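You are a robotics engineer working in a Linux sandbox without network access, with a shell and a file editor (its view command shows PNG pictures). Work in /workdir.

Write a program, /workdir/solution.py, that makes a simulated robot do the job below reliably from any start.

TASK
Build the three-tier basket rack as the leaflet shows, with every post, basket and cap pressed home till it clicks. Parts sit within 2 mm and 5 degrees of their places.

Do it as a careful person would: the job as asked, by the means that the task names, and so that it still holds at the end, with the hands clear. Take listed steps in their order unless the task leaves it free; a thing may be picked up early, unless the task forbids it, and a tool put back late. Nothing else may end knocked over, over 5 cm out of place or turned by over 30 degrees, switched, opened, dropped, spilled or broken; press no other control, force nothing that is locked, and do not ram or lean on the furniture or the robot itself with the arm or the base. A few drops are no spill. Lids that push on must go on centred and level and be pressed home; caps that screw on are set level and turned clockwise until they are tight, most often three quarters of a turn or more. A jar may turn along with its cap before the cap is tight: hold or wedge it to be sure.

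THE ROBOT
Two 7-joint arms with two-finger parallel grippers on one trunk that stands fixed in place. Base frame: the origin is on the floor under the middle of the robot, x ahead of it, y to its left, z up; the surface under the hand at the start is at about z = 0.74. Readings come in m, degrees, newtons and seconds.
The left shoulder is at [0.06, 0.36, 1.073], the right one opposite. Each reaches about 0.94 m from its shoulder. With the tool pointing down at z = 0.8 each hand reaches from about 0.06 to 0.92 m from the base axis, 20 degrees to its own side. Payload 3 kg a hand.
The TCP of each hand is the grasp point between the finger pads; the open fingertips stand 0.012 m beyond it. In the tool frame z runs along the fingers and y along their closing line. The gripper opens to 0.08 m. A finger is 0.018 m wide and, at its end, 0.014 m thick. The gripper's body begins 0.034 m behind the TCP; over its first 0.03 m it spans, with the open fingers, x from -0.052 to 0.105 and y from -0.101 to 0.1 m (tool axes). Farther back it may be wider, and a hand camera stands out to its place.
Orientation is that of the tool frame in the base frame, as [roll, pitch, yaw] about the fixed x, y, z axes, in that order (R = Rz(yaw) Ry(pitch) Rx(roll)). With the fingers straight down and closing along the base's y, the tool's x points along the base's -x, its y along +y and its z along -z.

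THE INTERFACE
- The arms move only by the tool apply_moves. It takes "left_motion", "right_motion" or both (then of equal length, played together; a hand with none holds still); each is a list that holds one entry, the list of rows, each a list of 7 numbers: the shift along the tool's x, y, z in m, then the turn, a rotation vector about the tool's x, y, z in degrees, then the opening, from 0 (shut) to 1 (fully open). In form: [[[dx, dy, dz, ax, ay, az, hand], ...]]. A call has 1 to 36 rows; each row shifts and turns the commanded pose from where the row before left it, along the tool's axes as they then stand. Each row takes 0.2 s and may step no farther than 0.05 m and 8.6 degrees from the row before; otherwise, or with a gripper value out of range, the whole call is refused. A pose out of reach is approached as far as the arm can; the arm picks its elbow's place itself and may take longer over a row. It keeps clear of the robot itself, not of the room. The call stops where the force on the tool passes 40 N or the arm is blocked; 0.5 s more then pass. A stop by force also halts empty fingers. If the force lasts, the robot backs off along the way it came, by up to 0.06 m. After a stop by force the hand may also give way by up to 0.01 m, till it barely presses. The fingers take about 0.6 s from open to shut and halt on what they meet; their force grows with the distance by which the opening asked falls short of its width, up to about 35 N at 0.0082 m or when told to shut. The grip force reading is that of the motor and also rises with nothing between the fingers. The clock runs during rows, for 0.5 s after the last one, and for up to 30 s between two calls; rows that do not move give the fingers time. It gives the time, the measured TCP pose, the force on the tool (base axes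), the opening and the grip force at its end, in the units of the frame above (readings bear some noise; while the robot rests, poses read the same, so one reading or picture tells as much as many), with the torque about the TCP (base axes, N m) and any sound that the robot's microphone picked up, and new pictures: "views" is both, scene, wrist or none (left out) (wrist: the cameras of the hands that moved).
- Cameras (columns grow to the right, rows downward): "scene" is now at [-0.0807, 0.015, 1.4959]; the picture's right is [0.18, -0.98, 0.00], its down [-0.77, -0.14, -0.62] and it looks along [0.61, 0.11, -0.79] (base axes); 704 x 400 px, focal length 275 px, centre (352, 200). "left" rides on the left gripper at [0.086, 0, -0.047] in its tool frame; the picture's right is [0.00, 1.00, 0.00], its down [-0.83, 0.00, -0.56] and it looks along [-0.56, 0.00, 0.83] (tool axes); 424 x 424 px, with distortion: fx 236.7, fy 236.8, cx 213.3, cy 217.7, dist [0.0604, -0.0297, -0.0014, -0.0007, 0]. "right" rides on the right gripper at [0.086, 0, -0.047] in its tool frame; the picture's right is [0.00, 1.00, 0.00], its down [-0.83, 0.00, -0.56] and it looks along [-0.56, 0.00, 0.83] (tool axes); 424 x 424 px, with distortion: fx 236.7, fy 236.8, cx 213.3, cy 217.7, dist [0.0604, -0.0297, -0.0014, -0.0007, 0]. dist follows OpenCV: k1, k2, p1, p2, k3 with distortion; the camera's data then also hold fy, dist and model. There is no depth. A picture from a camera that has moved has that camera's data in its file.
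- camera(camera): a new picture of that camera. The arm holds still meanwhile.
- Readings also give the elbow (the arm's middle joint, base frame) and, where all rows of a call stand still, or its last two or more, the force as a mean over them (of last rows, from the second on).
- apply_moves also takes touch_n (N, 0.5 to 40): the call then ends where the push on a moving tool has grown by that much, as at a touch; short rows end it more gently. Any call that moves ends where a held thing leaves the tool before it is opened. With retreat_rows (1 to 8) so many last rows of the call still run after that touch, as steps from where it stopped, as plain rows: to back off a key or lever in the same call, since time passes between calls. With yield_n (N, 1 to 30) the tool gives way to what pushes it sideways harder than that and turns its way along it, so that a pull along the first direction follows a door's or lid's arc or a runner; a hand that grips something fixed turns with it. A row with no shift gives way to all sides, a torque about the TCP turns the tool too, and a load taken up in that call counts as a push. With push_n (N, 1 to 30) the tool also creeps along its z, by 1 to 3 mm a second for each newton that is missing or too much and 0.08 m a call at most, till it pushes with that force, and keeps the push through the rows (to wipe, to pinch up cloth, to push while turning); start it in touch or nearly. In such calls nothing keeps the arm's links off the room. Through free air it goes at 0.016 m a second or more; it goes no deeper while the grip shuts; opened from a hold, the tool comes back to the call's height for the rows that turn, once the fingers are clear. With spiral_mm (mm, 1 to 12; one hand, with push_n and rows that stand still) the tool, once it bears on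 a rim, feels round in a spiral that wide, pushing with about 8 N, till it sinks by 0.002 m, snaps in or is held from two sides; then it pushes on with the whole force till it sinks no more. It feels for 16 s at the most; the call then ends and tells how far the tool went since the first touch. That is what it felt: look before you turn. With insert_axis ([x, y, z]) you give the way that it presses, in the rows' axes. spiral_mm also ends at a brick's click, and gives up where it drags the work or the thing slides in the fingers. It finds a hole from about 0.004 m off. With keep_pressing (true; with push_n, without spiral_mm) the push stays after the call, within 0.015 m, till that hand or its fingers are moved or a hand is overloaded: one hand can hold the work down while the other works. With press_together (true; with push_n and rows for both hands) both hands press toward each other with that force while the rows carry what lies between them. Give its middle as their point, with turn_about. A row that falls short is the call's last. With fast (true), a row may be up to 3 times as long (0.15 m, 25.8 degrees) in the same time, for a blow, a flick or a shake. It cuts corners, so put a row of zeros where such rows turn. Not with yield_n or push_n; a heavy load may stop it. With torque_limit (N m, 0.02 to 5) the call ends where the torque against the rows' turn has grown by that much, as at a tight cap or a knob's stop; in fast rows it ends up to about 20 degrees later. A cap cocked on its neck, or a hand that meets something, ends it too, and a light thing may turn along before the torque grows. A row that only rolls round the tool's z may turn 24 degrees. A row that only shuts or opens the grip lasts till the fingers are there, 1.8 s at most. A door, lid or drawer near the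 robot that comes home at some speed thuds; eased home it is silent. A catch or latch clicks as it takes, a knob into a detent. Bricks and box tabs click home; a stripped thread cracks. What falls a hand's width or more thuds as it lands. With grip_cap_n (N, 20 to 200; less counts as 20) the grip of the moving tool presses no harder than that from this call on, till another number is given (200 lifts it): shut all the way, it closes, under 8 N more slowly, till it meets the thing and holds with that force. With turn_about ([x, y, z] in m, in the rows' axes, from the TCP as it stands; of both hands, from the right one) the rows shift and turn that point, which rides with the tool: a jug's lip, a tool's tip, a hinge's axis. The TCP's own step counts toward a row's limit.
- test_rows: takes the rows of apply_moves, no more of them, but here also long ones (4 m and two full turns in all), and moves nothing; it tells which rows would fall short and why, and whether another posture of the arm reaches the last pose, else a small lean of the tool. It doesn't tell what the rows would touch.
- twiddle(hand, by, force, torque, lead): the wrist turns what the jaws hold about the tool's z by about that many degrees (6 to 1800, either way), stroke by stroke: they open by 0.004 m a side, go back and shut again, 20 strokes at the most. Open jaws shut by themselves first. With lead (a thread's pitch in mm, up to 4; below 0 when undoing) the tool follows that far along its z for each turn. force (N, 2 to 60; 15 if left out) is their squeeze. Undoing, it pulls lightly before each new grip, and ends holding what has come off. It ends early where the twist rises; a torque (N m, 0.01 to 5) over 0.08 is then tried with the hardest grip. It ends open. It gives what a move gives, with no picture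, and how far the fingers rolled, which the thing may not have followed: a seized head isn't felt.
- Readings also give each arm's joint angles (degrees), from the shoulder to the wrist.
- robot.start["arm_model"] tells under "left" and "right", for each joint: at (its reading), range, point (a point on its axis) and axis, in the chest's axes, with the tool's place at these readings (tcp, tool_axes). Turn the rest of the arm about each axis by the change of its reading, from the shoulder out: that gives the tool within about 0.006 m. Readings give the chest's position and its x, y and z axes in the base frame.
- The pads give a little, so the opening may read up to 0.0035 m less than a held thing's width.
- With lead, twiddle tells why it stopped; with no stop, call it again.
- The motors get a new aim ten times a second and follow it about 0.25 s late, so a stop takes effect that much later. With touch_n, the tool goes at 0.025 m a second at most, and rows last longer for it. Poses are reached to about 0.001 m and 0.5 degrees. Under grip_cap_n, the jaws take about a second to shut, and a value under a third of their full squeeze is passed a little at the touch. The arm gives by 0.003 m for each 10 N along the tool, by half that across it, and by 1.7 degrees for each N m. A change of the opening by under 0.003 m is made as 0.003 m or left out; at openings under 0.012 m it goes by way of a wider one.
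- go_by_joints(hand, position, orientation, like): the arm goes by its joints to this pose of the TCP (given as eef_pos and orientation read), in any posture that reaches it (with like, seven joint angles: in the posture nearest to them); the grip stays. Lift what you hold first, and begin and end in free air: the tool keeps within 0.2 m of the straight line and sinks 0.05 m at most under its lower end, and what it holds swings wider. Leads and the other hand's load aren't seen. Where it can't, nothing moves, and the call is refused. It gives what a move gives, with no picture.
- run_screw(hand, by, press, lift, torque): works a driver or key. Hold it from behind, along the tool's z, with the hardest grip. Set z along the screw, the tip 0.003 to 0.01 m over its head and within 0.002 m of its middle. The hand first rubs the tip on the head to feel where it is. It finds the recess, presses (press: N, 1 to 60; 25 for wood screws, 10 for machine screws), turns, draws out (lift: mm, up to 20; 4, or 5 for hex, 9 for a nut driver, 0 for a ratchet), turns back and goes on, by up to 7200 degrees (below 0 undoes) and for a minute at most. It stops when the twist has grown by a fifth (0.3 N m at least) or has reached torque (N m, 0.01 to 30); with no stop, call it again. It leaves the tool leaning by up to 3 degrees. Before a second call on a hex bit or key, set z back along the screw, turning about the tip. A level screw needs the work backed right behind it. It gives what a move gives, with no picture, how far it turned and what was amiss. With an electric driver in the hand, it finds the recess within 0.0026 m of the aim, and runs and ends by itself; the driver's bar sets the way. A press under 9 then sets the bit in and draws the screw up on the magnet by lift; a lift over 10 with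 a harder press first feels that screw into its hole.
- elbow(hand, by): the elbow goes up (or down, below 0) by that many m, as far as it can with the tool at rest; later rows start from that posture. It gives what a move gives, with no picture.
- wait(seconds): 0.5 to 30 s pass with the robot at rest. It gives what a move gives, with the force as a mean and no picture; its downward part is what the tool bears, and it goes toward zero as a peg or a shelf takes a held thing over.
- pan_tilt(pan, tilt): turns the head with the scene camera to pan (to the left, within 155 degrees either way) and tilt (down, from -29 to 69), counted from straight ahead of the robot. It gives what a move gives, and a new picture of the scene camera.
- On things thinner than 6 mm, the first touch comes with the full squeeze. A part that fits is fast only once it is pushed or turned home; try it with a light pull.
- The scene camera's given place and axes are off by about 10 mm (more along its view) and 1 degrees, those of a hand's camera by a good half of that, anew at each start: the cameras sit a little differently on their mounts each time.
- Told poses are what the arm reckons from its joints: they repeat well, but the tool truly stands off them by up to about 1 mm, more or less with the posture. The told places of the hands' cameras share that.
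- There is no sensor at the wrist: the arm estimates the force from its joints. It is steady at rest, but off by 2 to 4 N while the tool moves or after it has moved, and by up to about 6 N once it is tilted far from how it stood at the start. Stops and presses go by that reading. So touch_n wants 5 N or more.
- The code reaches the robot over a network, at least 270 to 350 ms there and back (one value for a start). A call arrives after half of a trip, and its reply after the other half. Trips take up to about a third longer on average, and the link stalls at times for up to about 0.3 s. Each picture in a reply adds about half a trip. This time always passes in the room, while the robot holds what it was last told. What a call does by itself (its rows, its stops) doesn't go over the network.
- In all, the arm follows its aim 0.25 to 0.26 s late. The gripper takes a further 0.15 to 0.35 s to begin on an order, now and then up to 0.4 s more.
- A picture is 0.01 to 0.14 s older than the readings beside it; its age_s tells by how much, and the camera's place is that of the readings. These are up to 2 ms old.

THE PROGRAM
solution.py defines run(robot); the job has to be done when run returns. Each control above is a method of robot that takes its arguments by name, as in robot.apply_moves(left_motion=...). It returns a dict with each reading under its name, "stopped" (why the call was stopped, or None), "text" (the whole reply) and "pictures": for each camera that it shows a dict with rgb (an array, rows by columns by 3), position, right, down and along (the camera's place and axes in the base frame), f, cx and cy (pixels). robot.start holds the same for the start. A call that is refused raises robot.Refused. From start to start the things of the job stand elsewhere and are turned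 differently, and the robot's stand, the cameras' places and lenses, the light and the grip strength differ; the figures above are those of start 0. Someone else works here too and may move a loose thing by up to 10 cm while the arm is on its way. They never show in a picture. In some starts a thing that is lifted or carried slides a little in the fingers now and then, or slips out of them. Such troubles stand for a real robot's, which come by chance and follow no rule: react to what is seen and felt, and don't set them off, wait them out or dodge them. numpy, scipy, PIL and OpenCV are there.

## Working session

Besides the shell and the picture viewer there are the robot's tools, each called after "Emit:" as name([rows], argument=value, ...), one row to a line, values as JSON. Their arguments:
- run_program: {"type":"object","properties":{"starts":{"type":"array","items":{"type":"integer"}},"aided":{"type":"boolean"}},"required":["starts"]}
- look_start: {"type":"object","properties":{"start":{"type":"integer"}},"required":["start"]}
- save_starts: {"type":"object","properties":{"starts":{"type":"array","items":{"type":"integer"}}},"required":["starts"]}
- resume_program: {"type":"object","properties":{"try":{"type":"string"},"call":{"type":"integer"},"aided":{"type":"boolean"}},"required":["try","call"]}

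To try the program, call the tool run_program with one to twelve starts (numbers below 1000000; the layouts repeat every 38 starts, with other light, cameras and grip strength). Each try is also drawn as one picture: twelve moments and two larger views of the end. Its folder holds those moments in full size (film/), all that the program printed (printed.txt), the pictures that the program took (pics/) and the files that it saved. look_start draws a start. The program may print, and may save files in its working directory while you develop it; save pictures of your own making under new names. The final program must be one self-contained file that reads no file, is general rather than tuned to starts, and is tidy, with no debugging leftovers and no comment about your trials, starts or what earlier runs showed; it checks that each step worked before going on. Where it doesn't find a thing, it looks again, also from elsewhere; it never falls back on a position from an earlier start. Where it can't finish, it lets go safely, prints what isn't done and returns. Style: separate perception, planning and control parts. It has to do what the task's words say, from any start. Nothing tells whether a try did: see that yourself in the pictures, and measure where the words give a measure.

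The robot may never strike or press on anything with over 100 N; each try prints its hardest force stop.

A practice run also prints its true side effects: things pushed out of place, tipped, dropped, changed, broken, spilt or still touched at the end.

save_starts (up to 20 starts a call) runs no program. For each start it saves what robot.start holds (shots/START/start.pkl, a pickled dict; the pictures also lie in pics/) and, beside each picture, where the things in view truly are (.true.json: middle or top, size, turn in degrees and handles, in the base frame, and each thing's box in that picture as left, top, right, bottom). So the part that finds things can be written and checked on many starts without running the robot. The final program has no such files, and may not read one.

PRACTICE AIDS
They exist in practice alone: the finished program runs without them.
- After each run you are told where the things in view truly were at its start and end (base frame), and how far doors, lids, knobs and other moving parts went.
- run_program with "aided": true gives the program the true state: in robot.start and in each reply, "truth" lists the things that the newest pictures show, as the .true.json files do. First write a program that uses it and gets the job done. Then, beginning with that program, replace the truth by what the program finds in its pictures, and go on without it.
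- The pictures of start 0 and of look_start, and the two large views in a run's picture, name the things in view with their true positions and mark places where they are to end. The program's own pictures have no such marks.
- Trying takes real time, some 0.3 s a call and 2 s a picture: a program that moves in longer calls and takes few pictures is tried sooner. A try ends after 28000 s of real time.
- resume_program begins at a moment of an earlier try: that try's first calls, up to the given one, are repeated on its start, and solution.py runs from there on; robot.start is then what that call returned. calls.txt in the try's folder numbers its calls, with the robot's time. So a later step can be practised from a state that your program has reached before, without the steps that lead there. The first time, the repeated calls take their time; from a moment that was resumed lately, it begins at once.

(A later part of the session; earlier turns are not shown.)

```bash
cd /workdir/dev; wc -l src/*.py; cat build.py; cat inject.py | head -80
```

```text
   160 src/00_head.py
    32 src/04_shapes.py
   201 src/05_world.py
   142 src/10_view.py
   200 src/11_basket.py
   284 src/12_parts.py
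   247 src/13_survey.py
    73 src/20_reach.py
    92 src/21_room.py
   537 src/22_plans.py
   180 src/30_arm.py
   539 src/40_job.py
  2687 total
import sys,glob,os
os.chdir('/workdir/dev')
src=''.join(open(f).read() for f in sorted(glob.glob('src/*.py')))
open('/workdir/dev/sol.py','w').write(src.rstrip()+'\n')
if len(sys.argv)>1:
    open('/workdir/solution.py','w').write(src.rstrip()+'\n'+''.join('\n\n'+open(f).read() for f in sys.argv[1:] if f!='final'))
HAZARD, DROP_MOST, STOP_AT = {'blue': .03, 'pink': .06, 'yellow': .06, 'post': .006}, {'blue': 1, 'pink': 2, 'yellow': 2, 'post': 2}, 'cap'
class Dropper:
    """Practice only: lets a carried part go at a random row of a free move."""
    def __init__(s, robot): s.robot = robot; s.arm = None; s.n = collections.Counter(); s.rng = np.random.default_rng(int(robot.start['pictures']['left']['rgb'].sum()) % 100000)
    def __getattr__(s, k): return getattr(s.robot, k)
    def apply_moves(s, **k):
        key = next(x for x in k if x.endswith('_motion')); rows = k[key][0]; load = s.arm and s.arm.load
        if not load or s.n[load.kind] >= DROP_MOST.get(load.kind, 0): return s.robot.apply_moves(**k)
        hits = [i for i, r in enumerate(rows) if np.linalg.norm(r[:3]) + np.linalg.norm(r[3:6]) / 200 > .015 and s.rng.random() < HAZARD[load.kind]]
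        if not hits: return s.robot.apply_moves(**k)
        at = max(0, hits[0] - 2); rows = rows[:at + 4]; s.n[load.kind] += 1
        for r in rows[at:]: r[6] = s.arm.held_gap / .08 + (.2 if load.kind in COLOURS else .1)
        s.robot.apply_moves(**{key: [rows]}); s.robot.apply_moves(**{key: [[[0] * 6 + rows[-1][6:]] * 4]}); r = s.robot.apply_moves(**{key: [[[0] * 7] * 3]})
        log('INJECT', load.kind, np.round(r[key[:-7] + '_eef_pos'], 3)); r['stopped'] = 'injected drop'; return r
_move, _run, _step = Arm.move, run, Builder.next_step
def move(self, *a, **k):
    self.robot.arm = self
    try: _move(self, *a, **k)
    finally: self.robot.arm = None
def step(self):
    if STOP_AT and self.world.next_kind() == STOP_AT: raise self.arms['left'].robot.Refused('stop')
    _step(self)
Arm.move, Builder.next_step = move, step
def run(robot): _run(Dropper(robot))
```

```bash
cd /workdir/dev; cat src/40_job.py
```

```text
# ======================================================================================
# Control: the job
# ======================================================================================

TOUCH = 6                       # newtons
RIM_DOUBT = 0.0018              # a tip this near to the height of a socket's rim rests on it
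MOST_STEPS, MOST_TROUBLES = 160, 12             # the latter without a part being fitted
MOST_TROUBLES = 5  #DBG


class Builder:
    """Does the leaflet's steps in turn, and picks up from where things are after a trouble."""

    def __init__(self, robot):
        self.world = World()
        self.arms = {name: Arm(robot, name) for name in SIDES}
        self.first_views = [View(robot.start['pictures'][name], arm) for name, arm in self.arms.items()
                            if name in robot.start['pictures']]
        self.calibrated = set()
        self.surveys = 0
        self.surveyed = False

    def build(self):
        troubles = collections.Counter()
        for _ in range(MOST_STEPS):
            left_to_do = len(self.world.left_to_do())
            if not left_to_do or troubles[left_to_do] >= MOST_TROUBLES:
                break
            try:
                self.next_step()
            except Trouble as trouble:
                print(f'Trying again: {trouble}.')
                log('TROUBLE', trouble)  #DBG
                troubles[left_to_do] += 1
                self.surveyed = self.surveyed and not isinstance(trouble, Missing)
                self.get_clear()

    def next_step(self):
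        dump('state', [], world=plain(self.world), surveyed=self.surveyed, arms={n: (a.mount, plain(a.load), a.held_gap, a.aim, a.opening) for n, a in self.arms.items()})  #DBG
        kind = self.world.next_kind()
        arm = next((arm for arm in self.arms.values() if arm.load), None)
        if arm:
            self.fit(arm) if arm.load.kind == kind and self.surveyed else self.put_aside(arm)
        elif not self.surveyed:
            self.take_stock()
        elif self.world.unpressed:
            self.press_basket()
        else:
            self.fetch(kind)

    # ---- Getting about ------------------------------------------------------------------

    def travel(self, arm, goal, pivot=(0, 0, 0)):
        for other in self.arms.values():
            if other is not arm:
                self.park(other)
        self.go(arm, goal, pivot)

    def go(self, arm, goal, pivot=(0, 0, 0)):
        arm.move(*plan_route(self.world, arm.name, arm.aim, goal, arm.opening, arm.load, pivot), pivot=pivot)

    def park(self, arm):
        place = parking_pose(self.world, arm.name)
        if difference(arm.aim, place)[0] > 0.02:
            self.go(arm, place)
        arm.untwist()

    def get_clear(self):
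        """Raises the hands off whatever they were at."""
        for arm in self.arms.values():
            with contextlib.suppress(Trouble):
                height = min(0.08, self.world.table + 0.36 - arm.aim[2, 3])
                if height > 0.01:
                    arm.move(within_reach(arm.name, shifted(arm.aim, height * UP)), step=0.02)
                if arm.twist() > 100:
                    self.park(arm)

    def view_from(self, arm, pose, opening=0.06):
        if not arm.load:
            arm.opening = opening
        self.travel(arm, within_reach(arm.name, pose))
        return arm.look()

    # ---- Looking ------------------------------------------------------------------------

    def take_stock(self):
        """Finds the parts that are still to be fitted, looking closer as long as one is missing."""
        world = self.world
        self.survey()
        self.identify_spots()
        for place in hiding_places(world):
            views = self.inspect(place) if world.missing() else None
            if views:
                world.spots = find_spots(views, world)
                dump('nook', views, world=plain(world))  #DBG
                self.identify_spots()
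        log('stock', {k: len(world.parts(k)) for k in POINTS})  #DBG
        self.surveyed = True

    def identify_spots(self):
        world = self.world
        while world.spots and world.missing():
            spot = world.spots[0]
            views = None if world.known_at(spot + 0.01 * UP) else self.inspect(spot)
            part = views and sight_spot(world, views, spot)
            if views: dump('spot', views, world=plain(world), spot=spot, result=plain(part)); log('   spot', spot.round(3), part and (part.kind, fmt(part.pose)))  #DBG
            world.loose += [part] if part else []
            del world.spots[0]
        world.spots = []

    def inspect(self, spot):
        """Two views of a spot from close by, or None if the hands cannot get near."""
        plan = plan_inspection(self.world, spot)
        views = plan and [self.view_from(self.arms[plan[0]], pose) for pose in plan[1]]
        if views:
            refine_baskets(self.world, views, spot)
        return views

    def survey(self):
        """Looks over the whole table from above; at first, also calibrates the cameras."""
        world, views, self.first_views = self.world, self.first_views, []
        self.surveys += 1
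        if not world.boards:
            views += [self.view_from(arm, opening_view(world, arm.name, self.surveys), FULL_GAP)
                      for arm in self.arms.values()]
        area = work_area(world, views)
        if area is None:
            raise Missing('the baskets were not found')
        for arm in self.arms.values():
            views += [self.view_from(arm, pose, FULL_GAP) for pose in survey_views(world, arm.name, area, self.surveys)]
            if arm.name not in self.calibrated:
                self.calibrate(arm, rough_basket(views, 'blue', world.table))
        for view in views:
            view.update()
        read_table(views, world)
        log('survey', {k: len(world.parts(k)) for k in POINTS}, 'table', round(world.table, 4), 'edge', world.front_edge)  #DBG
        dump('survey', views, world=plain(world))  #DBG
        if not world.boards:
            raise Missing('the boards with the parts were not found')

    def calibrate(self, arm, guess):
        """Finds how the hand camera really sits, from views of the blue basket's floor."""
        if guess is None:
            raise Missing('the blue basket was not found')
        sightings = []
        for pose in calibration_views(arm.name, guess):
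            arm.opening = FULL_GAP
            arm.move(pose) if sightings else self.travel(arm, pose)
            sighting = search_basket(arm.look(), 'blue', guess)
            if sighting:
                sightings.append(sighting)
                guess = level_frame((*sighting.pose[:2, 3], guess[2, 3]), yaw_of(sighting.pose))
        if len(sightings) < 4:
            raise Missing('the blue basket was not seen well enough')
        mount, pose, miss = solve_mount(sightings, self.world.table + FOOT_HEIGHT, 0.003 if self.calibrated else 0.01)
        log('calibrated', arm.name, len(sightings), round(miss, 2), mount.round(4), fmt(pose))  #DBG
        if miss > 1.5:
            raise Missing('the blue basket moved while it was looked at')
        share = 0.5 if self.calibrated else 1.0
        self.world.table += share * (pose[2, 3] - FOOT_HEIGHT - self.world.table)
        arm.mount = mount
        self.calibrated.add(arm.name)

    def locate(self, part, view):
        """Renews a loose part's pose from a view close to it."""
        pose = sight_loose(part, view)
        dump('locate', [view], part=plain(part), result=pose)  #DBG
        log('   locate', part.kind, fmt(part.pose), '->', pose is not None and fmt(pose))  #DBG
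        if pose is None:
            self.world.doubted.append(part)
            raise Missing(f'the {name_of(part.kind)} is not where it was')
        part.pose, part.inspected = pose, True
        if self.world.in_rack(part):
            self.world.put(part)

    def locate_rack(self, view, as_seen=False):
        """Renews the rack's pose. False if it has moved, or the hand had to go and look for it."""
        world, arm = self.world, view.arm
        before, pose = world.rack, sight_rack(world, view)
        dump('rack', [view], before=before, tiers=self.world.tiers, result=pose)  #DBG
        seen_at_once = pose is not None
        for overview in rack_overviews(world, arm.aim):
            if pose is None:
                log('   rack not seen')  #DBG
                view = self.view_from(arm, overview)
                pose = sight_rack(world, view.past(arm.load))
        if pose is None:
            raise Trouble('the rack was not seen')
        world.rack = pose if as_seen else at_known_height(view, pose, world.floor_height())
        log('   rack', fmt(pose))  #DBG
        distance, angle = difference(before, world.rack)
        return seen_at_once and distance < 0.015 and angle < 8

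    def locate_load(self, arm, view):
        pose = sight_load(view, arm.load)
        dump('load', [view], part=plain(arm.load), result=pose)  #DBG
        if pose is None:
            log('   load not seen')  #DBG
        else:
            arm.load.pose = pose

    # ---- Picking up and putting down ----------------------------------------------------

    def fetch(self, kind):
        """Gets the next part into a hand, or first one that is in the way."""
        world = self.world
        if kind == 'blue':
            world.rack = plan_rack_place(world)
            log('site', fmt(world.rack))  #DBG
        self.shift_basket(plan_rack_return(world))
        part = choose_part(world, kind)
        if part is None:
            world.doubted.clear()
            raise Missing(f'no {name_of(kind)} was found')
        for _ in range(2):
            if not self.shift_basket(plan_room(world, part)):
                break
        arm, purpose = self.pick_up(part, plan_grasp)
        if purpose == 'hand over':
            arm = self.hand_over(arm)
        if purpose != 'fit' and (purpose, part.kind) != ('hand over', 'post'):
            self.put_aside(arm)

    def shift_basket(self, plan):
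        """Moves a loose basket or the whole rack over the table, if that is the plan. True if so."""
        if plan:
            basket, shift = plan
            log('shift', basket.kind, shift)  #DBG
            arm, _ = self.pick_up(basket, lambda world, part: plan_shift(world, part, [shift]))
            arm.move(shifted(arm.aim, shift), step=0.02)
            arm.push_down(SHIFT_HEIGHT + 0.012, TOUCH, step=0.002)
            self.world.put(arm.release())
            arm.move(arm.aim @ frame((0, 0, -0.06)), step=0.02)
        return bool(plan)

    def pick_up(self, part, planner):
        """Takes a part by the planner's grasp. Returns the arm, and what its hold is good for."""
        world = self.world
        log('pick', part.kind, fmt(part.pose))  #DBG
        if part.kind == 'divider' and not part.inspected:
            name, pose = facing_view(part)
            self.locate(part, self.view_from(self.arms[name], pose))
        for _ in range(4):
            planned = planner(world, part)
            if planned is None:
                world.doubted.append(part)
                raise Missing(f'the {name_of(part.kind)} cannot be grasped')
            arm = self.arms[planned.arm]
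            log('   grasp', planned.arm, planned.purpose, round(planned.cost, 2), tool_angles(planned.tool).round(), round(reach_margin(planned.arm, planned.tool), 3))  #DBG
            self.locate(part, self.view_from(arm, planned.tool @ frame((0, 0, -HOVER)), planned.opening))
            grasp = follow_grasp(world, part, planned)
            if grasp and self.reach_for(arm, part, grasp):
                break
        else:
            raise Missing(f'the {name_of(part.kind)} does not stay in place')
        if not arm.grip(part, grasp.width):
            world.failed.append(grasp.tool)
            arm.set_opening(grasp.opening)
            raise Missing(f'the fingers missed the {name_of(part.kind)}')
        world.take(part)
        if part.kind in SPIGOTS:
            arm.load.pose = between_the_pads(arm.load)
        arm.move(*plan_lift(world, arm.name, arm.aim, arm.load), step=0.01)
        return arm, grasp.purpose

    def reach_for(self, arm, part, grasp):
        """Puts the open fingers round a part. False, with the hand drawn back, if that failed."""
        before = part.pose
        arm.move(grasp.tool @ frame((0, 0, -0.036)))
        if arm.feel(grasp.tool, 8, step=0.004):
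            log('   touched at', fmt(inverse(grasp.tool) @ arm.pose))  #DBG
        arrived = difference(arm.pose, grasp.tool)[0] < 0.004
        if not arrived:
            self.world.failed.append(grasp.tool)
        elif part.kind in COLOURS:
            self.locate(part, arm.look())
            distance, angle = difference(before, part.pose)
            arrived = distance < 0.006 and angle < 4
        if not arrived:
            arm.move(grasp.tool @ frame((0, 0, -HOVER)))
        return arrived

    def hand_over(self, giver):
        """Turns a part round by passing it to the other hand."""
        taker = next(arm for arm in self.arms.values() if arm is not giver)
        kind = giver.load.kind
        log('hand over')  #DBG
        offer, take = plan_hand_over(self.world, giver.name, giver.load)
        self.travel(giver, offer)
        self.locate_load(giver, giver.look())
        offer, take = plan_hand_over(self.world, giver.name, giver.load)
        giver.move(offer)
        taker.opening = 0.04
        self.go(taker, take @ frame((0, 0, -0.12)))
        taker.move(take @ frame((0, 0, -0.035)))
        taker.look()  #DBG
        taker.feel(take, 8, step=0.004)
        held = taker.grip(Part(kind, giver.pose @ giver.load.pose), WIDTHS[kind])
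        if held:
            taker.load.pose = between_the_pads(taker.load)
            giver.release()
        else:
            taker.set_opening(0.04)
        for arm in (giver, taker) if held else (taker,):
            arm.move(arm.aim @ frame((0, 0, -0.12)))
        if not held:
            raise Trouble(f'the other hand missed the {name_of(kind)}')
        return taker

    def put_aside(self, arm):
        """Stands the held part on a clear spot; a basket or divider goes back where it was."""
        if arm.load.kind in SPIGOTS:
            self.locate_load(arm, arm.look())
        tool = plan_setting_down(self.world, arm.name, arm.load) if arm.load.kind in SPIGOTS else arm.taken_at
        if tool is None:
            raise Trouble(f'there is no room to put the {name_of(arm.load.kind)} down')
        log('put aside', arm.name, fmt(tool @ arm.load.pose), tool_angles(tool).round())  #DBG
        self.world.put(self.set_down(arm, tool))

    def set_down(self, arm, tool):
        """Lowers the load till it stands, allowing for a slide in the fingers, and lets go."""
        self.travel(arm, shifted(tool, 0.022 * UP))
        arm.push_down(0.028, TOUCH, step=0.002)
        log('   down at', fmt(inverse(tool) @ arm.pose))  #DBG
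        if arm.pose[2, 3] > tool[2, 3] + 0.016 and tool is not arm.taken_at:
            raise Missing(f'something lies where the {name_of(arm.load.kind)} was to stand')
        part = arm.release()
        part.pose = shifted(part.pose, (tool[2, 3] - arm.pose[2, 3]) * UP)
        arm.move(arm.aim @ frame((0, 0, -0.04)), step=0.02)
        return part

    # ---- Fitting ------------------------------------------------------------------------

    def fit(self, arm):
        kind = arm.load.kind
        log('fit', kind, arm.name)  #DBG
        if kind == 'blue':
            self.lay_base(arm)
        elif kind in COLOURS:
            self.stack_basket(arm)
        elif kind == 'divider':
            self.slot_divider(arm)
        else:
            self.plug_in(arm)

    def lay_base(self, arm):
        world = self.world
        self.locate_load(arm, arm.look())
        basket = self.set_down(arm, basket_placing(arm.name, arm.load.pose, world.rack)[0])
        world.add_tier(basket)
        arm.rise(0.04)
        self.locate_rack(arm.look())

    def hover_over(self, arm, place, height):
        """Brings the held part over its place, and measures both in one picture."""
        for _ in range(3):
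            cost, home = plan_fitting(self.world, arm.name, arm.load.kind, arm.load.pose, place)
            if not np.isfinite(cost):
                break
            view = self.view_from(arm, shifted(home, height * UP))
            self.locate_load(arm, view)
            if self.locate_rack(view.past(arm.load)):
                return refit(self.world, arm.load, place, home)
        raise Trouble(f'the place of the {name_of(arm.load.kind)} is out of reach')

    def plug_in(self, arm):
        """Puts the held post or cap into a socket and presses it home."""
        world, kind = self.world, arm.load.kind
        cost, socket = best_place(world, arm.name, kind, arm.load.pose)
        if not np.isfinite(cost):
            return self.put_aside(arm)
        misses = []
        for _ in range(4):
            home = self.hover_over(arm, socket, 0.04 if kind == 'post' else 0.085)
            over_rim = self.feel_for_socket(arm, home, misses)
            if -0.013 < over_rim < -RIM_DOUBT and arm.press_till_click(0.02, (20, 30)):
                arm.release()
                world.filled.append(socket)
                return arm.rise(0.04)
            if over_rim > -0.005:
                arm.load.pose = shifted(arm.load.pose, over_rim * UP)       # it hangs deeper than was thought
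            arm.rise(0.02)
        self.put_aside(arm)
        raise Trouble(f'the {kind} does not go into its socket')

    def feel_for_socket(self, arm, home, misses):
        """Tries spot after spot while the tip meets the rim. Gives its last height over the rim.

        The tool poses at which it met the rim are added to `misses`.
        """
        def tip_from_home(tool):
            return ((tool - home) @ arm.load.pose)[:3, 3]

        rim = ON_THE_RIM[arm.load.kind]
        for start in (0.006, *[0.003] * 6):
            offset = likeliest_offset([tip_from_home(tool)[:2] for tool in misses])
            arm.approach(shifted(home, offset + (rim + start) * UP))
            arm.feel(at_height(arm.aim, home[2, 3] - 0.004), TOUCH, step=0.002)
            log('   poke', fmt(inverse(home @ arm.load.pose) @ arm.pose @ arm.load.pose), arm.force)  #DBG
            over_rim = tip_from_home(arm.pose)[2] - rim
            if abs(over_rim) > RIM_DOUBT:
                break
            misses.append(arm.pose)
        return over_rim

    def stack_basket(self, arm):
        """Sets the held basket onto the four posts."""
        for _ in range(4):
            home = self.hover_with_basket(arm)
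            if self.feel_for_posts(arm, home):
                self.world.add_tier(arm.release())
                self.world.unpressed = True
                return arm.move(arm.aim @ frame((0, 0, -0.05)), step=0.02)
            arm.move(at_height(arm.aim, home[2, 3] + PEEK_HEIGHT))
        raise Trouble(f'the {name_of(arm.load.kind)} does not go onto the posts')

    def hover_with_basket(self, arm):
        """Measures the held basket and the one below in one picture; gives the tool's pose at home."""
        world = self.world
        for _ in range(3):
            home, _ = basket_placing(arm.name, arm.load.pose, world.next_tier())
            view = self.view_from(arm, peeking_pose(home, arm.load))
            self.locate_load(arm, view)
            log('   held', fmt(arm.load.pose))  #DBG
            if self.locate_rack(view.past(arm.load), as_seen=True):
                home, _ = basket_placing(arm.name, arm.load.pose, world.next_tier())
                arm.move(shifted(home, PEEK_HEIGHT * UP))
                return home
        raise Trouble('the rack does not stay in place')

    def feel_for_posts(self, arm, home):
        """Lowers the held basket, and rubs it round if it sits on the posts. True once they are in."""
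        arm.approach(shifted(home, 0.0145 * UP))
        for radius in (0.0018, 0.0028, None):
            arm.feel(at_height(arm.aim, home[2, 3] - 0.004), TOUCH, step=0.002)
            log('   poke', fmt(inverse(home @ arm.load.pose) @ arm.pose @ arm.load.pose), arm.force)  #DBG
            if arm.pose[2, 3] < home[2, 3] + 0.0065:
                return True
            if radius:
                arm.circle(radius)
        return False

    def press_basket(self):
        """Presses the top basket home in the middle of its floor, with shut fingers."""
        world = self.world
        nearest_first = sorted(SIDES, key=lambda name: abs(self.arms[name].aim[1, 3]))
        name, tool = plan_pressing(world, nearest_first)
        arm = self.arms[name]
        if not self.locate_rack(self.view_from(arm, shifted(tool, 0.11 * UP), 0.0)):
            return
        arm.move(shifted(plan_pressing(world, [name])[1], 0.016 * UP))
        clicked = arm.press_till_click(0.045, (24, 32))
        arm.rise(0.1, step=0.04)
        world.unpressed = False
        if not clicked:
            world.give_up_tier()
            raise Trouble(f'the {name_of(COLOURS[world.tiers])} did not click')

    def slot_divider(self, arm):
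        """Slides the held divider down its slots, trying it a little to either end if it sticks."""
        world = self.world
        cost, slot = best_place(world, arm.name, 'divider', arm.load.pose)
        if not np.isfinite(cost):
            return self.put_aside(arm)
        for along in (0, 0.002, -0.002, 0, 0.004, -0.004):
            home = self.hover_over(arm, slot, 0.075) @ frame((along, 0, 0))
            arm.approach(shifted(home, 0.046 * UP))
            if not arm.feel(at_height(arm.aim, home[2, 3] + 0.031), TOUCH, step=0.002):
                arm.rock_down(home[2, 3] + 0.009, TOUCH)
                arm.feel(at_height(arm.aim, home[2, 3] - 0.004), TOUCH)
            log('   poke', fmt(inverse(home @ arm.load.pose) @ arm.pose @ arm.load.pose), arm.force)  #DBG
            if arm.pose[2, 3] < home[2, 3] + 0.014 and self.between_ribs(arm, slot) and self.seat_divider(arm, slot):
                world.slotted.append(slot)
                return arm.rise(0.06)
            arm.rise(0.006, step=0.002)
            arm.wait(5)                                 # a divider that is wedged works itself loose
            arm.move(at_height(arm.aim, home[2, 3] + 0.06), step=0.004)
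        raise Trouble('the divider does not go into its slots')

    def between_ribs(self, arm, slot):
        """Whether a picture shows both ends of the held divider in their slots."""
        view = arm.look()
        self.locate_load(arm, view)
        rack = sight_rack(self.world, view.past(arm.load), CLOSE_FAITH)
        if rack is not None:
            self.world.rack = at_known_height(view, rack, self.world.floor_height())
        log('   in slot', fmt(inverse(self.world.seat('divider', slot)) @ arm.pose @ arm.load.pose))  #DBG
        return off_slot(self.world, slot, arm.pose @ arm.load.pose) < 0.0022

    def seat_divider(self, arm, slot):
        """Lets go of the divider and presses on its tab. Takes it again if the tab stands too high."""
        seat = self.world.seat('divider', slot)
        tool = at_height(arm.aim, seat[2, 3] + DIVIDER_GRIP)
        divider = arm.release()
        arm.move(shifted(tool, 0.042 * UP), step=0.02)
        arm.set_opening(0.0)
        arm.move(arm.aim @ frame((0, 0.006, 0)))
        arm.push_down(0.026, 10)
        excess = arm.pose[2, 3] - FINGERTIP - DIVIDER_HEIGHT - seat[2, 3]
        log('   tab', round(excess * 1e3, 1))  #DBG
        if abs(excess) < 0.002:
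            return True
        if excess < 0:
            arm.rise(0.06)
            raise Missing('the divider is not in its slots')
        arm.rise(0.01)
        arm.set_opening(0.022)
        arm.move(at_height(tool, arm.aim[2, 3]))
        arm.feel(shifted(tool, excess * UP), 8, step=0.004)
        if not arm.grip(Part('divider', at_height(divider.pose, seat[2, 3] + excess)), WIDTHS['divider']):
            arm.set_opening(0.022)
            raise Missing('the fingers missed the divider')
        return False

    def finish(self):
        """Lets go of anything that is still held, and takes the hands away."""
        for arm in self.arms.values():
            with contextlib.suppress(Trouble):
                if arm.load:
                    self.put_aside(arm)
            with contextlib.suppress(Trouble):
                if arm.load:
                    arm.push_down(arm.aim[2, 3] - self.world.table - FINGERTIP, TOUCH, step=0.005)
                    arm.release()
                    arm.rise(0.1)
            with contextlib.suppress(Trouble):
                self.park(arm)


def run(robot):
    builder = Builder(robot)
    global BUILDER; BUILDER = builder  #DBG
    try:
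        builder.build()
    except robot.Refused as refusal:
        print(f'The robot refused a call: {refusal}')
    builder.finish()
    left_to_do = builder.world.left_to_do()
    print('Not done: ' + ', '.join(left_to_do) + '.' if left_to_do else 'The rack is built.')
```

```bash
cd /workdir/dev; cat src/00_head.py src/04_shapes.py src/05_world.py
```

```text
"""Builds the three-tier basket rack in the order of its leaflet.

Blue basket, four posts, pink basket, four posts, yellow basket, four caps, two dividers.
The file has four parts: geometry, perception, planning and control. Lengths are in metres,
angles in degrees unless they are rotation vectors, and poses are 4 x 4 matrices.
"""
import collections
import contextlib
import copy
import functools
import itertools
from dataclasses import dataclass, field, replace

import cv2
import numpy as np
from scipy import ndimage
from scipy.optimize import least_squares, minimize
from scipy.spatial import cKDTree
from scipy.spatial.transform import Rotation

# ======================================================================================
# Geometry: the parts, the hand, and poses
# ======================================================================================

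UP = np.array([0.0, 0.0, 1.0])
TABLE_GUESS = 0.74
BOARD_HEIGHT = 0.009

# A basket's frame lies in the middle of its perforated floor, with x along its length.
BASKET_HALF, FLOOR_HALF = np.array([0.116, 0.074]), np.array([0.096, 0.056])
HOLE_PITCH = np.array([0.013464, 0.0132])
HOLE_INDEX = np.array([(i, j) for i in np.arange(13) - 6 for j in np.arange(8) - 3.5
                       if not (i == 0 and abs(j) < 1)])
HOLES = np.column_stack([HOLE_INDEX * HOLE_PITCH, np.zeros(len(HOLE_INDEX))])
SOCKET_HEIGHT = 0.044
SOCKETS = np.array([(x * 0.1044, y * 0.0623, SOCKET_HEIGHT) for x in (1, -1) for y in (1, -1)])
RIM_HEIGHT, RIM_MIDDLE = 0.037, 0.0682
SLOT_OFFSET = 0.0337
WALL_SLOPE, WALL_MIDDLE = 12, (0.0675, 0.0304)          # of a long wall together with its skirt
FLOOR_HALF_THICKNESS = 0.0015
FOOT_HEIGHT = 0.010
TIER_PITCH = 0.088

# Posts and caps have their frame at the tip of the spigot, with z along their axis.
# A profile is a list of (radius, height) rings.
POST_PROFILE = np.array([(0.007, 0.001), (0.007, 0.012), (0.0083, 0.012), (0.0083, 0.088)])
CAP_PROFILE = np.array([(0.0069, 0), (0.0069, 0.010), (0.0107, 0.010), (0.0101, 0.021),
                        (0.007, 0.023), (0.002, 0.024)])
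POST_LENGTH, POST_RADIUS = 0.088, 0.0083
SPIGOTS = {'post': 0.012, 'cap': 0.010}
ON_THE_RIM = {'post': 0.0115, 'cap': 0.0106}            # height over home of a part that misses its socket

# A divider's frame lies in the middle of its lower edge, with x along that edge.
DIVIDER_HEIGHT, DIVIDER_SHOULDER = 0.050, 0.037

# A board's frame lies under the middle of its divider, with x pointing to the row of posts.
BOARD_LOW, BOARD_HIGH = np.array([-0.035, -0.13]), np.array([0.23, 0.13])
BOARD_POSTS = np.array([(0.058, y, 0) for y in (-0.09, -0.03, 0.03, 0.09)])
BOARD_RINGS = np.array([(0.003, y, 0) for y in (-0.105, 0.105)])

SHOULDERS = {'left': np.array([0.06, 0.36, 1.073]), 'right': np.array([0.06, -0.36, 1.073])}
SIDES = {'left': 1, 'right': -1}
FULL_GAP = 0.08
FINGERTIP = 0.012
CAMERA_PLACE = np.array([0.086, 0.0, -0.047])
FINGERS_DOWN = np.diag([-1.0, 1.0, -1.0])


CLOCK = 0  #DBG
import pickle; PICTURES = itertools.count()  #DBG
def plain(x): return [plain(i) for i in x] if isinstance(x, list) else (type(x).__name__, {k: plain(v) for k, v in vars(x).items()}) if hasattr(x, '__dataclass_fields__') else x  #DBG
def dump(tag, views, **data): pickle.dump((CLOCK, tag, [(v.number, v.arm.name, v.arm.mount, v.tool, v.gap) for v in views if v], data), open('events.pkl', 'ab'))  #DBG


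def log(*items):  #DBG
    open('log.txt', 'a').write(' '.join(['%5.0f' % CLOCK, *map(str, items)]) + '\n')  #DBG


def fmt(pose):  #DBG
    a = Rotation.from_matrix(pose[:3, :3]).as_euler('xyz', degrees=True)  #DBG
    return '(%.1f %.1f %.1f | %.1f %.1f %.1f)' % (*(pose[:3, 3] * 1e3), *a)  #DBG


def frame(position=(0, 0, 0), rotvec=(0, 0, 0)):
    pose = np.eye(4)
    pose[:3, :3] = Rotation.from_rotvec(rotvec).as_matrix()
    pose[:3, 3] = position
    return pose


def level_frame(position, yaw):
    return frame(position, np.radians(yaw) * UP)


def axis_frame(position, axis):
    """The frame at position whose z is the given axis."""
    hinge = np.cross(UP, axis)
    sine = np.linalg.norm(hinge)
    return frame(position, np.arctan2(sine, axis[2]) * (hinge / sine if sine > 1e-9 else np.eye(3)[0]))


def transform(pose, points):
    return np.asarray(points, float) @ pose[:3, :3].T + pose[:3, 3]


def inverse(pose):
    return np.linalg.inv(pose)


def shifted(pose, shift):
    """The pose moved by a shift given in the base frame."""
    return frame(shift) @ pose


def at_height(pose, z):
    return shifted(pose, (z - pose[2, 3]) * UP)


def yaw_of(pose):
    return np.degrees(np.arctan2(pose[1, 0], pose[0, 0]))


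def tilt_of(pose):
    return np.degrees(np.arccos(np.clip(pose[2, 2], -1, 1)))


def wrap(angle, period=360):
    return (angle + period / 2) % period - period / 2


def unit(vector):
    return np.asarray(vector, float) / np.linalg.norm(vector, axis=-1, keepdims=True)


def difference(pose, other):
    """Distance and angle between two poses."""
    turn = Rotation.from_matrix(pose[:3, :3].T @ other[:3, :3])
    return np.linalg.norm(pose[:3, 3] - other[:3, 3]), np.degrees(turn.magnitude())


def is_near(pose, other, distance, angle):
    return np.linalg.norm(pose[:3, 3] - other[:3, 3]) < distance and difference(pose, other)[1] < angle


def tool_pose(position, yaw=0.0, lean=0.0, roll=0.0):
    """Fingers down, turned by yaw; a positive lean raises the side of the hand camera."""
    pose = level_frame(position, yaw)
    pose[:3, :3] = pose[:3, :3] @ FINGERS_DOWN
    return pose @ frame(rotvec=np.radians([roll, lean, 0]))


def tool_angles(pose):
    """The yaw, lean and roll that tool_pose takes to give this orientation."""
    _, _, z, w = Rotation.from_matrix(pose[:3, :3] @ FINGERS_DOWN).as_quat()
    yaw = wrap(np.degrees(2 * np.arctan2(z, w)))
    swing = Rotation.from_matrix(tool_pose((0, 0, 0), yaw)[:3, :3].T @ pose[:3, :3])
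    roll, lean, _ = swing.as_rotvec(degrees=True)
    return np.array([yaw, lean, roll])


# ======================================================================================
# Geometry: shapes, and what is known about the table
# ======================================================================================

def box(low, high):
    return np.array(list(itertools.product(*zip(low, high))), float)


def rings(profile, count=24):
    angles = np.arange(count) * 2 * np.pi / count
    return np.array([(r * np.cos(a), r * np.sin(a), z) for r, z in profile for a in angles])


def plate(*edges):
    """A thin upright plate through the given (half width, height) edges."""
    return np.array([(x * half, y, z) for half, z in edges for x in (1, -1) for y in (0.001, -0.001)])


BASKET_CORNERS = np.pad(box(-BASKET_HALF, BASKET_HALF), ((0, 0), (0, 1)))
BASKET_HULL = np.vstack([box((-0.116, -0.068, 0.026), (0.116, 0.068, SOCKET_HEIGHT)),
                         box((-0.110, -0.074, 0.026), (0.110, 0.074, SOCKET_HEIGHT)),
                         box((*-FLOOR_HALF, -0.001), (*FLOOR_HALF, 0.0))])

# The convex pieces of each part.
BODIES = {'post': [rings(POST_PROFILE[:2]), rings(POST_PROFILE[2:])],
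          'cap': [rings(CAP_PROFILE[:2]), rings(CAP_PROFILE[2:])],
          'cap in ring': [rings([(0.0105, 0), (0.0105, 0.006)]), rings(CAP_PROFILE[2:])],
          'divider': [plate((0.0525, 0), (0.058, DIVIDER_SHOULDER)),
                      plate((0.022, DIVIDER_SHOULDER), (0.016, DIVIDER_HEIGHT))]}
MIDDLES = {kind: np.vstack(bodies)[:, 2].max() / 2 * UP for kind, bodies in BODIES.items()}


def block(low, high, step=0.008):
    """Points that fill a box."""
    axes = [np.linspace(a, b, int(np.ceil((b - a) / step)) + 1) for a, b in zip(low, high)]
    return np.stack(np.meshgrid(*axes), -1).reshape(-1, 3)


def basket_points():
    points = block((*-BASKET_HALF, 0), (*BASKET_HALF, SOCKET_HEIGHT))
    x, y, z = np.abs(points).T
    points[:, 2] = np.where(x < 0.06, np.minimum(z, RIM_HEIGHT), z)
    return points[(x > 0.1) | (y > 0.06) | (z == 0)]


COLOURS = ('blue', 'pink', 'yellow')
LEAFLET = ['blue'] + 4 * ['post'] + ['pink'] + 4 * ['post'] + ['yellow'] + 4 * ['cap'] + 2 * ['divider']
POINTS = {'post': rings([(POST_RADIUS, z) for z in np.linspace(0, POST_LENGTH, 12)], 6),
          'cap': rings(CAP_PROFILE, 8),
          'divider': block((-0.058, 0, 0), (0.058, 0, DIVIDER_HEIGHT)),
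          **dict.fromkeys(COLOURS, basket_points())}
HOLDER_POINTS = np.vstack([rings([(0.011, 0.004), (0.011, 0.011)], 8) + post for post in BOARD_POSTS]
                          + [rings([(0.0105, 0.006)], 8) + ring for ring in BOARD_RINGS]
                          + [block((-0.005, -0.056, 0.004), (0.005, 0.056, 0.011))])


def footprint_distance(pose, points):
    """The level distance of points from a basket's outline."""
    beyond = np.abs(transform(inverse(pose), points)[..., :2]) - BASKET_HALF
    return np.linalg.norm(np.maximum(beyond, 0), axis=-1)


def name_of(kind):
    return kind + ' basket' if kind in COLOURS else kind


@dataclass(eq=False)
class Part:
    """A post, cap or divider, or a basket, whose kind is its colour."""
    kind: str
    pose: np.ndarray
    inspected: bool = False                             # whether it was seen from close by

    @property
    def middle(self):
        return transform(self.pose, MIDDLES.get(self.kind, 0.02 * UP))

    def points(self):
        return transform(self.pose, POINTS[self.kind])

    def bodies(self):
        return [transform(self.pose, body) for body in BODIES.get(self.kind, [BASKET_HULL])]


def lies_in(basket, part):
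    return part.kind not in COLOURS and footprint_distance(basket.pose, part.middle) == 0 \
        and part.middle[2] > basket.pose[2, 3] + 0.004


@dataclass
class World:
    """What is known about the table."""
    table: float = TABLE_GUESS
    front_edge: float = 0.0
    bare: np.ndarray = None                             # map of where bare wood was seen
    scenery: np.ndarray = None                          # points of things that are not ours
    boards: list = field(default_factory=list)
    loose: list = field(default_factory=list)
    spots: list = field(default_factory=list)           # pale things that await a closer look
    doubted: list = field(default_factory=list)         # finds that a closer look did not bear out
    failed: list = field(default_factory=list)          # tool poses at which a grasp did not work
    rack: np.ndarray = None                             # pose of the rack's top basket; before that, its site
    tiers: int = 0
    unpressed: bool = False                             # that basket has not clicked yet
    filled: list = field(default_factory=list)          # that basket's sockets with a post or cap
    slotted: list = field(default_factory=list)         # its slots with a divider

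    @property
    def middle(self):
        """The point midway between the places of the two dividers."""
        return np.mean([board[:3, 3] for board in self.boards], 0)

    @property
    def back_edge(self):
        """The x beyond which no parts are looked for."""
        return max(board[0, 3] for board in self.boards) + 0.34

    def within_bounds(self, point):
        """Whether a point lies where parts are looked for."""
        nearest_scenery = np.linalg.norm(self.scenery[:, :2] - point[:2], axis=1).min(initial=1.0)
        return nearest_scenery > 0.03 and self.front_edge < point[0] < self.back_edge \
            and abs(point[1] - self.middle[1]) < 0.65

    def left_to_do(self):
        """The kinds of the parts that are not home yet, in the leaflet's order."""
        done = max(0, 5 * self.tiers - 4) + len(self.filled) + len(self.slotted) - self.unpressed
        return LEAFLET[done:]

    def next_kind(self):
        return next(iter(self.left_to_do()), None)

    def next_tier(self):
        return shifted(self.rack, TIER_PITCH * UP) if self.tiers else self.rack

    def floor_height(self):
        return self.table + FOOT_HEIGHT + (self.tiers - 1) * TIER_PITCH

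    def add_tier(self, basket):
        self.tiers, self.filled = self.tiers + 1, []
        self.put(basket)

    def give_up_tier(self):
        """Counts a top basket that will not go home among the loose parts again."""
        self.tiers, self.filled, self.unpressed = self.tiers - 1, list(range(4)), False
        self.loose.append(Part(COLOURS[self.tiers], self.rack))
        self.rack = at_height(self.rack, self.floor_height())

    def parts(self, kind):
        return [part for part in self.loose if part.kind == kind]

    def missing(self):
        """The kinds of small parts of which fewer are known than are still needed."""
        return [kind for kind in ('post', 'cap', 'divider') if len(self.parts(kind)) < self.left_to_do().count(kind)]

    def in_a_basket(self, part):
        return any(lies_in(basket, part) for basket in self.baskets())

    def known_at(self, point):
        """Whether a small part that is known already takes up this point."""
        return any(np.linalg.norm(part.points() - point, axis=1).min() < 0.012
                   for part in self.loose + self.rack_parts() if part.kind not in COLOURS)

    def board_depth(self, points):
        """How far inside a board's outline the points are; negative outside."""
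        local = [transform(inverse(board), points)[..., :2] for board in self.boards]
        return np.max([np.minimum(xy - BOARD_LOW, BOARD_HIGH - xy).min(-1) for xy in local], 0)

    def baskets(self):
        """The baskets that are open to the top: the loose ones, and the rack's top one."""
        top = [Part(COLOURS[self.tiers - 1], self.rack)] if self.tiers else []
        return [part for part in self.loose if part.kind in COLOURS] + top

    def in_rack(self, part):
        return part.kind in COLOURS[:self.tiers]

    def bulk(self, basket):
        """The points of a loose basket, or of the whole rack."""
        return np.vstack([part.points() for part in (self.rack_parts() if self.in_rack(basket) else [basket])])

    def with_shift(self, basket, shift):
        """The world as it would be with a loose basket, or the whole rack, shifted."""
        if self.in_rack(basket):
            return replace(self, rack=shifted(self.rack, shift))
        return replace(self, loose=[Part(part.kind, shifted(part.pose, shift)) if part.kind == basket.kind else part
                                    for part in self.loose])

    def take(self, part):
        self.loose = [other for other in self.loose if other is not part]

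    def put(self, part):
        if self.in_rack(part):
            self.rack = level_frame((*part.pose[:2, 3], self.floor_height()), yaw_of(part.pose))
        else:
            self.loose.append(part)

    def ground(self, points, margin=0.0):
        """The height of the table, board or basket floor at the points; the margin widens the latter two."""
        height = self.table + BOARD_HEIGHT * (self.board_depth(points) > -margin)
        for basket in self.baskets():
            local = transform(inverse(basket.pose), points)
            height = np.where((np.abs(local[..., :2]) < FLOOR_HALF + margin).all(-1),
                              points[..., 2] - local[..., 2] + FLOOR_HALF_THICKNESS, height)
        return height

    def seat(self, kind, place):
        """The pose of a part that is home in a socket or slot of the top basket."""
        if kind == 'divider':
            return self.rack @ level_frame((place * SLOT_OFFSET, 0, FLOOR_HALF_THICKNESS), 90)
        return self.rack @ frame(SOCKETS[place] - SPIGOTS[kind] * UP)

    def open_places(self, kind):
        if kind == 'divider':
            return [slot for slot in (1, -1) if slot not in self.slotted]
        return [socket for socket in range(4) if socket not in self.filled]

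    def rack_parts(self):
        parts = []
        for tier in range(self.tiers):
            below = (tier + 1 - self.tiers) * TIER_PITCH * UP
            parts.append(Part(COLOURS[tier], shifted(self.rack, below)))
            kind = 'cap' if tier == 2 else 'post'
            sockets = self.filled if tier + 1 == self.tiers else range(4)
            parts += [Part(kind, shifted(self.seat(kind, socket), below)) for socket in sockets]
        return parts + [Part('divider', self.seat('divider', slot)) for slot in self.slotted]

    def obstacles(self, without=()):
        colours = [part.kind for part in without if part.kind in COLOURS]
        return np.vstack([part.points() for part in self.loose + self.rack_parts()
                          if part not in without and part.kind not in colours]
                         + [transform(board, HOLDER_POINTS) for board in self.boards]
                         + [spot + POINTS['cap'] for spot in self.spots] + [self.scenery])
```

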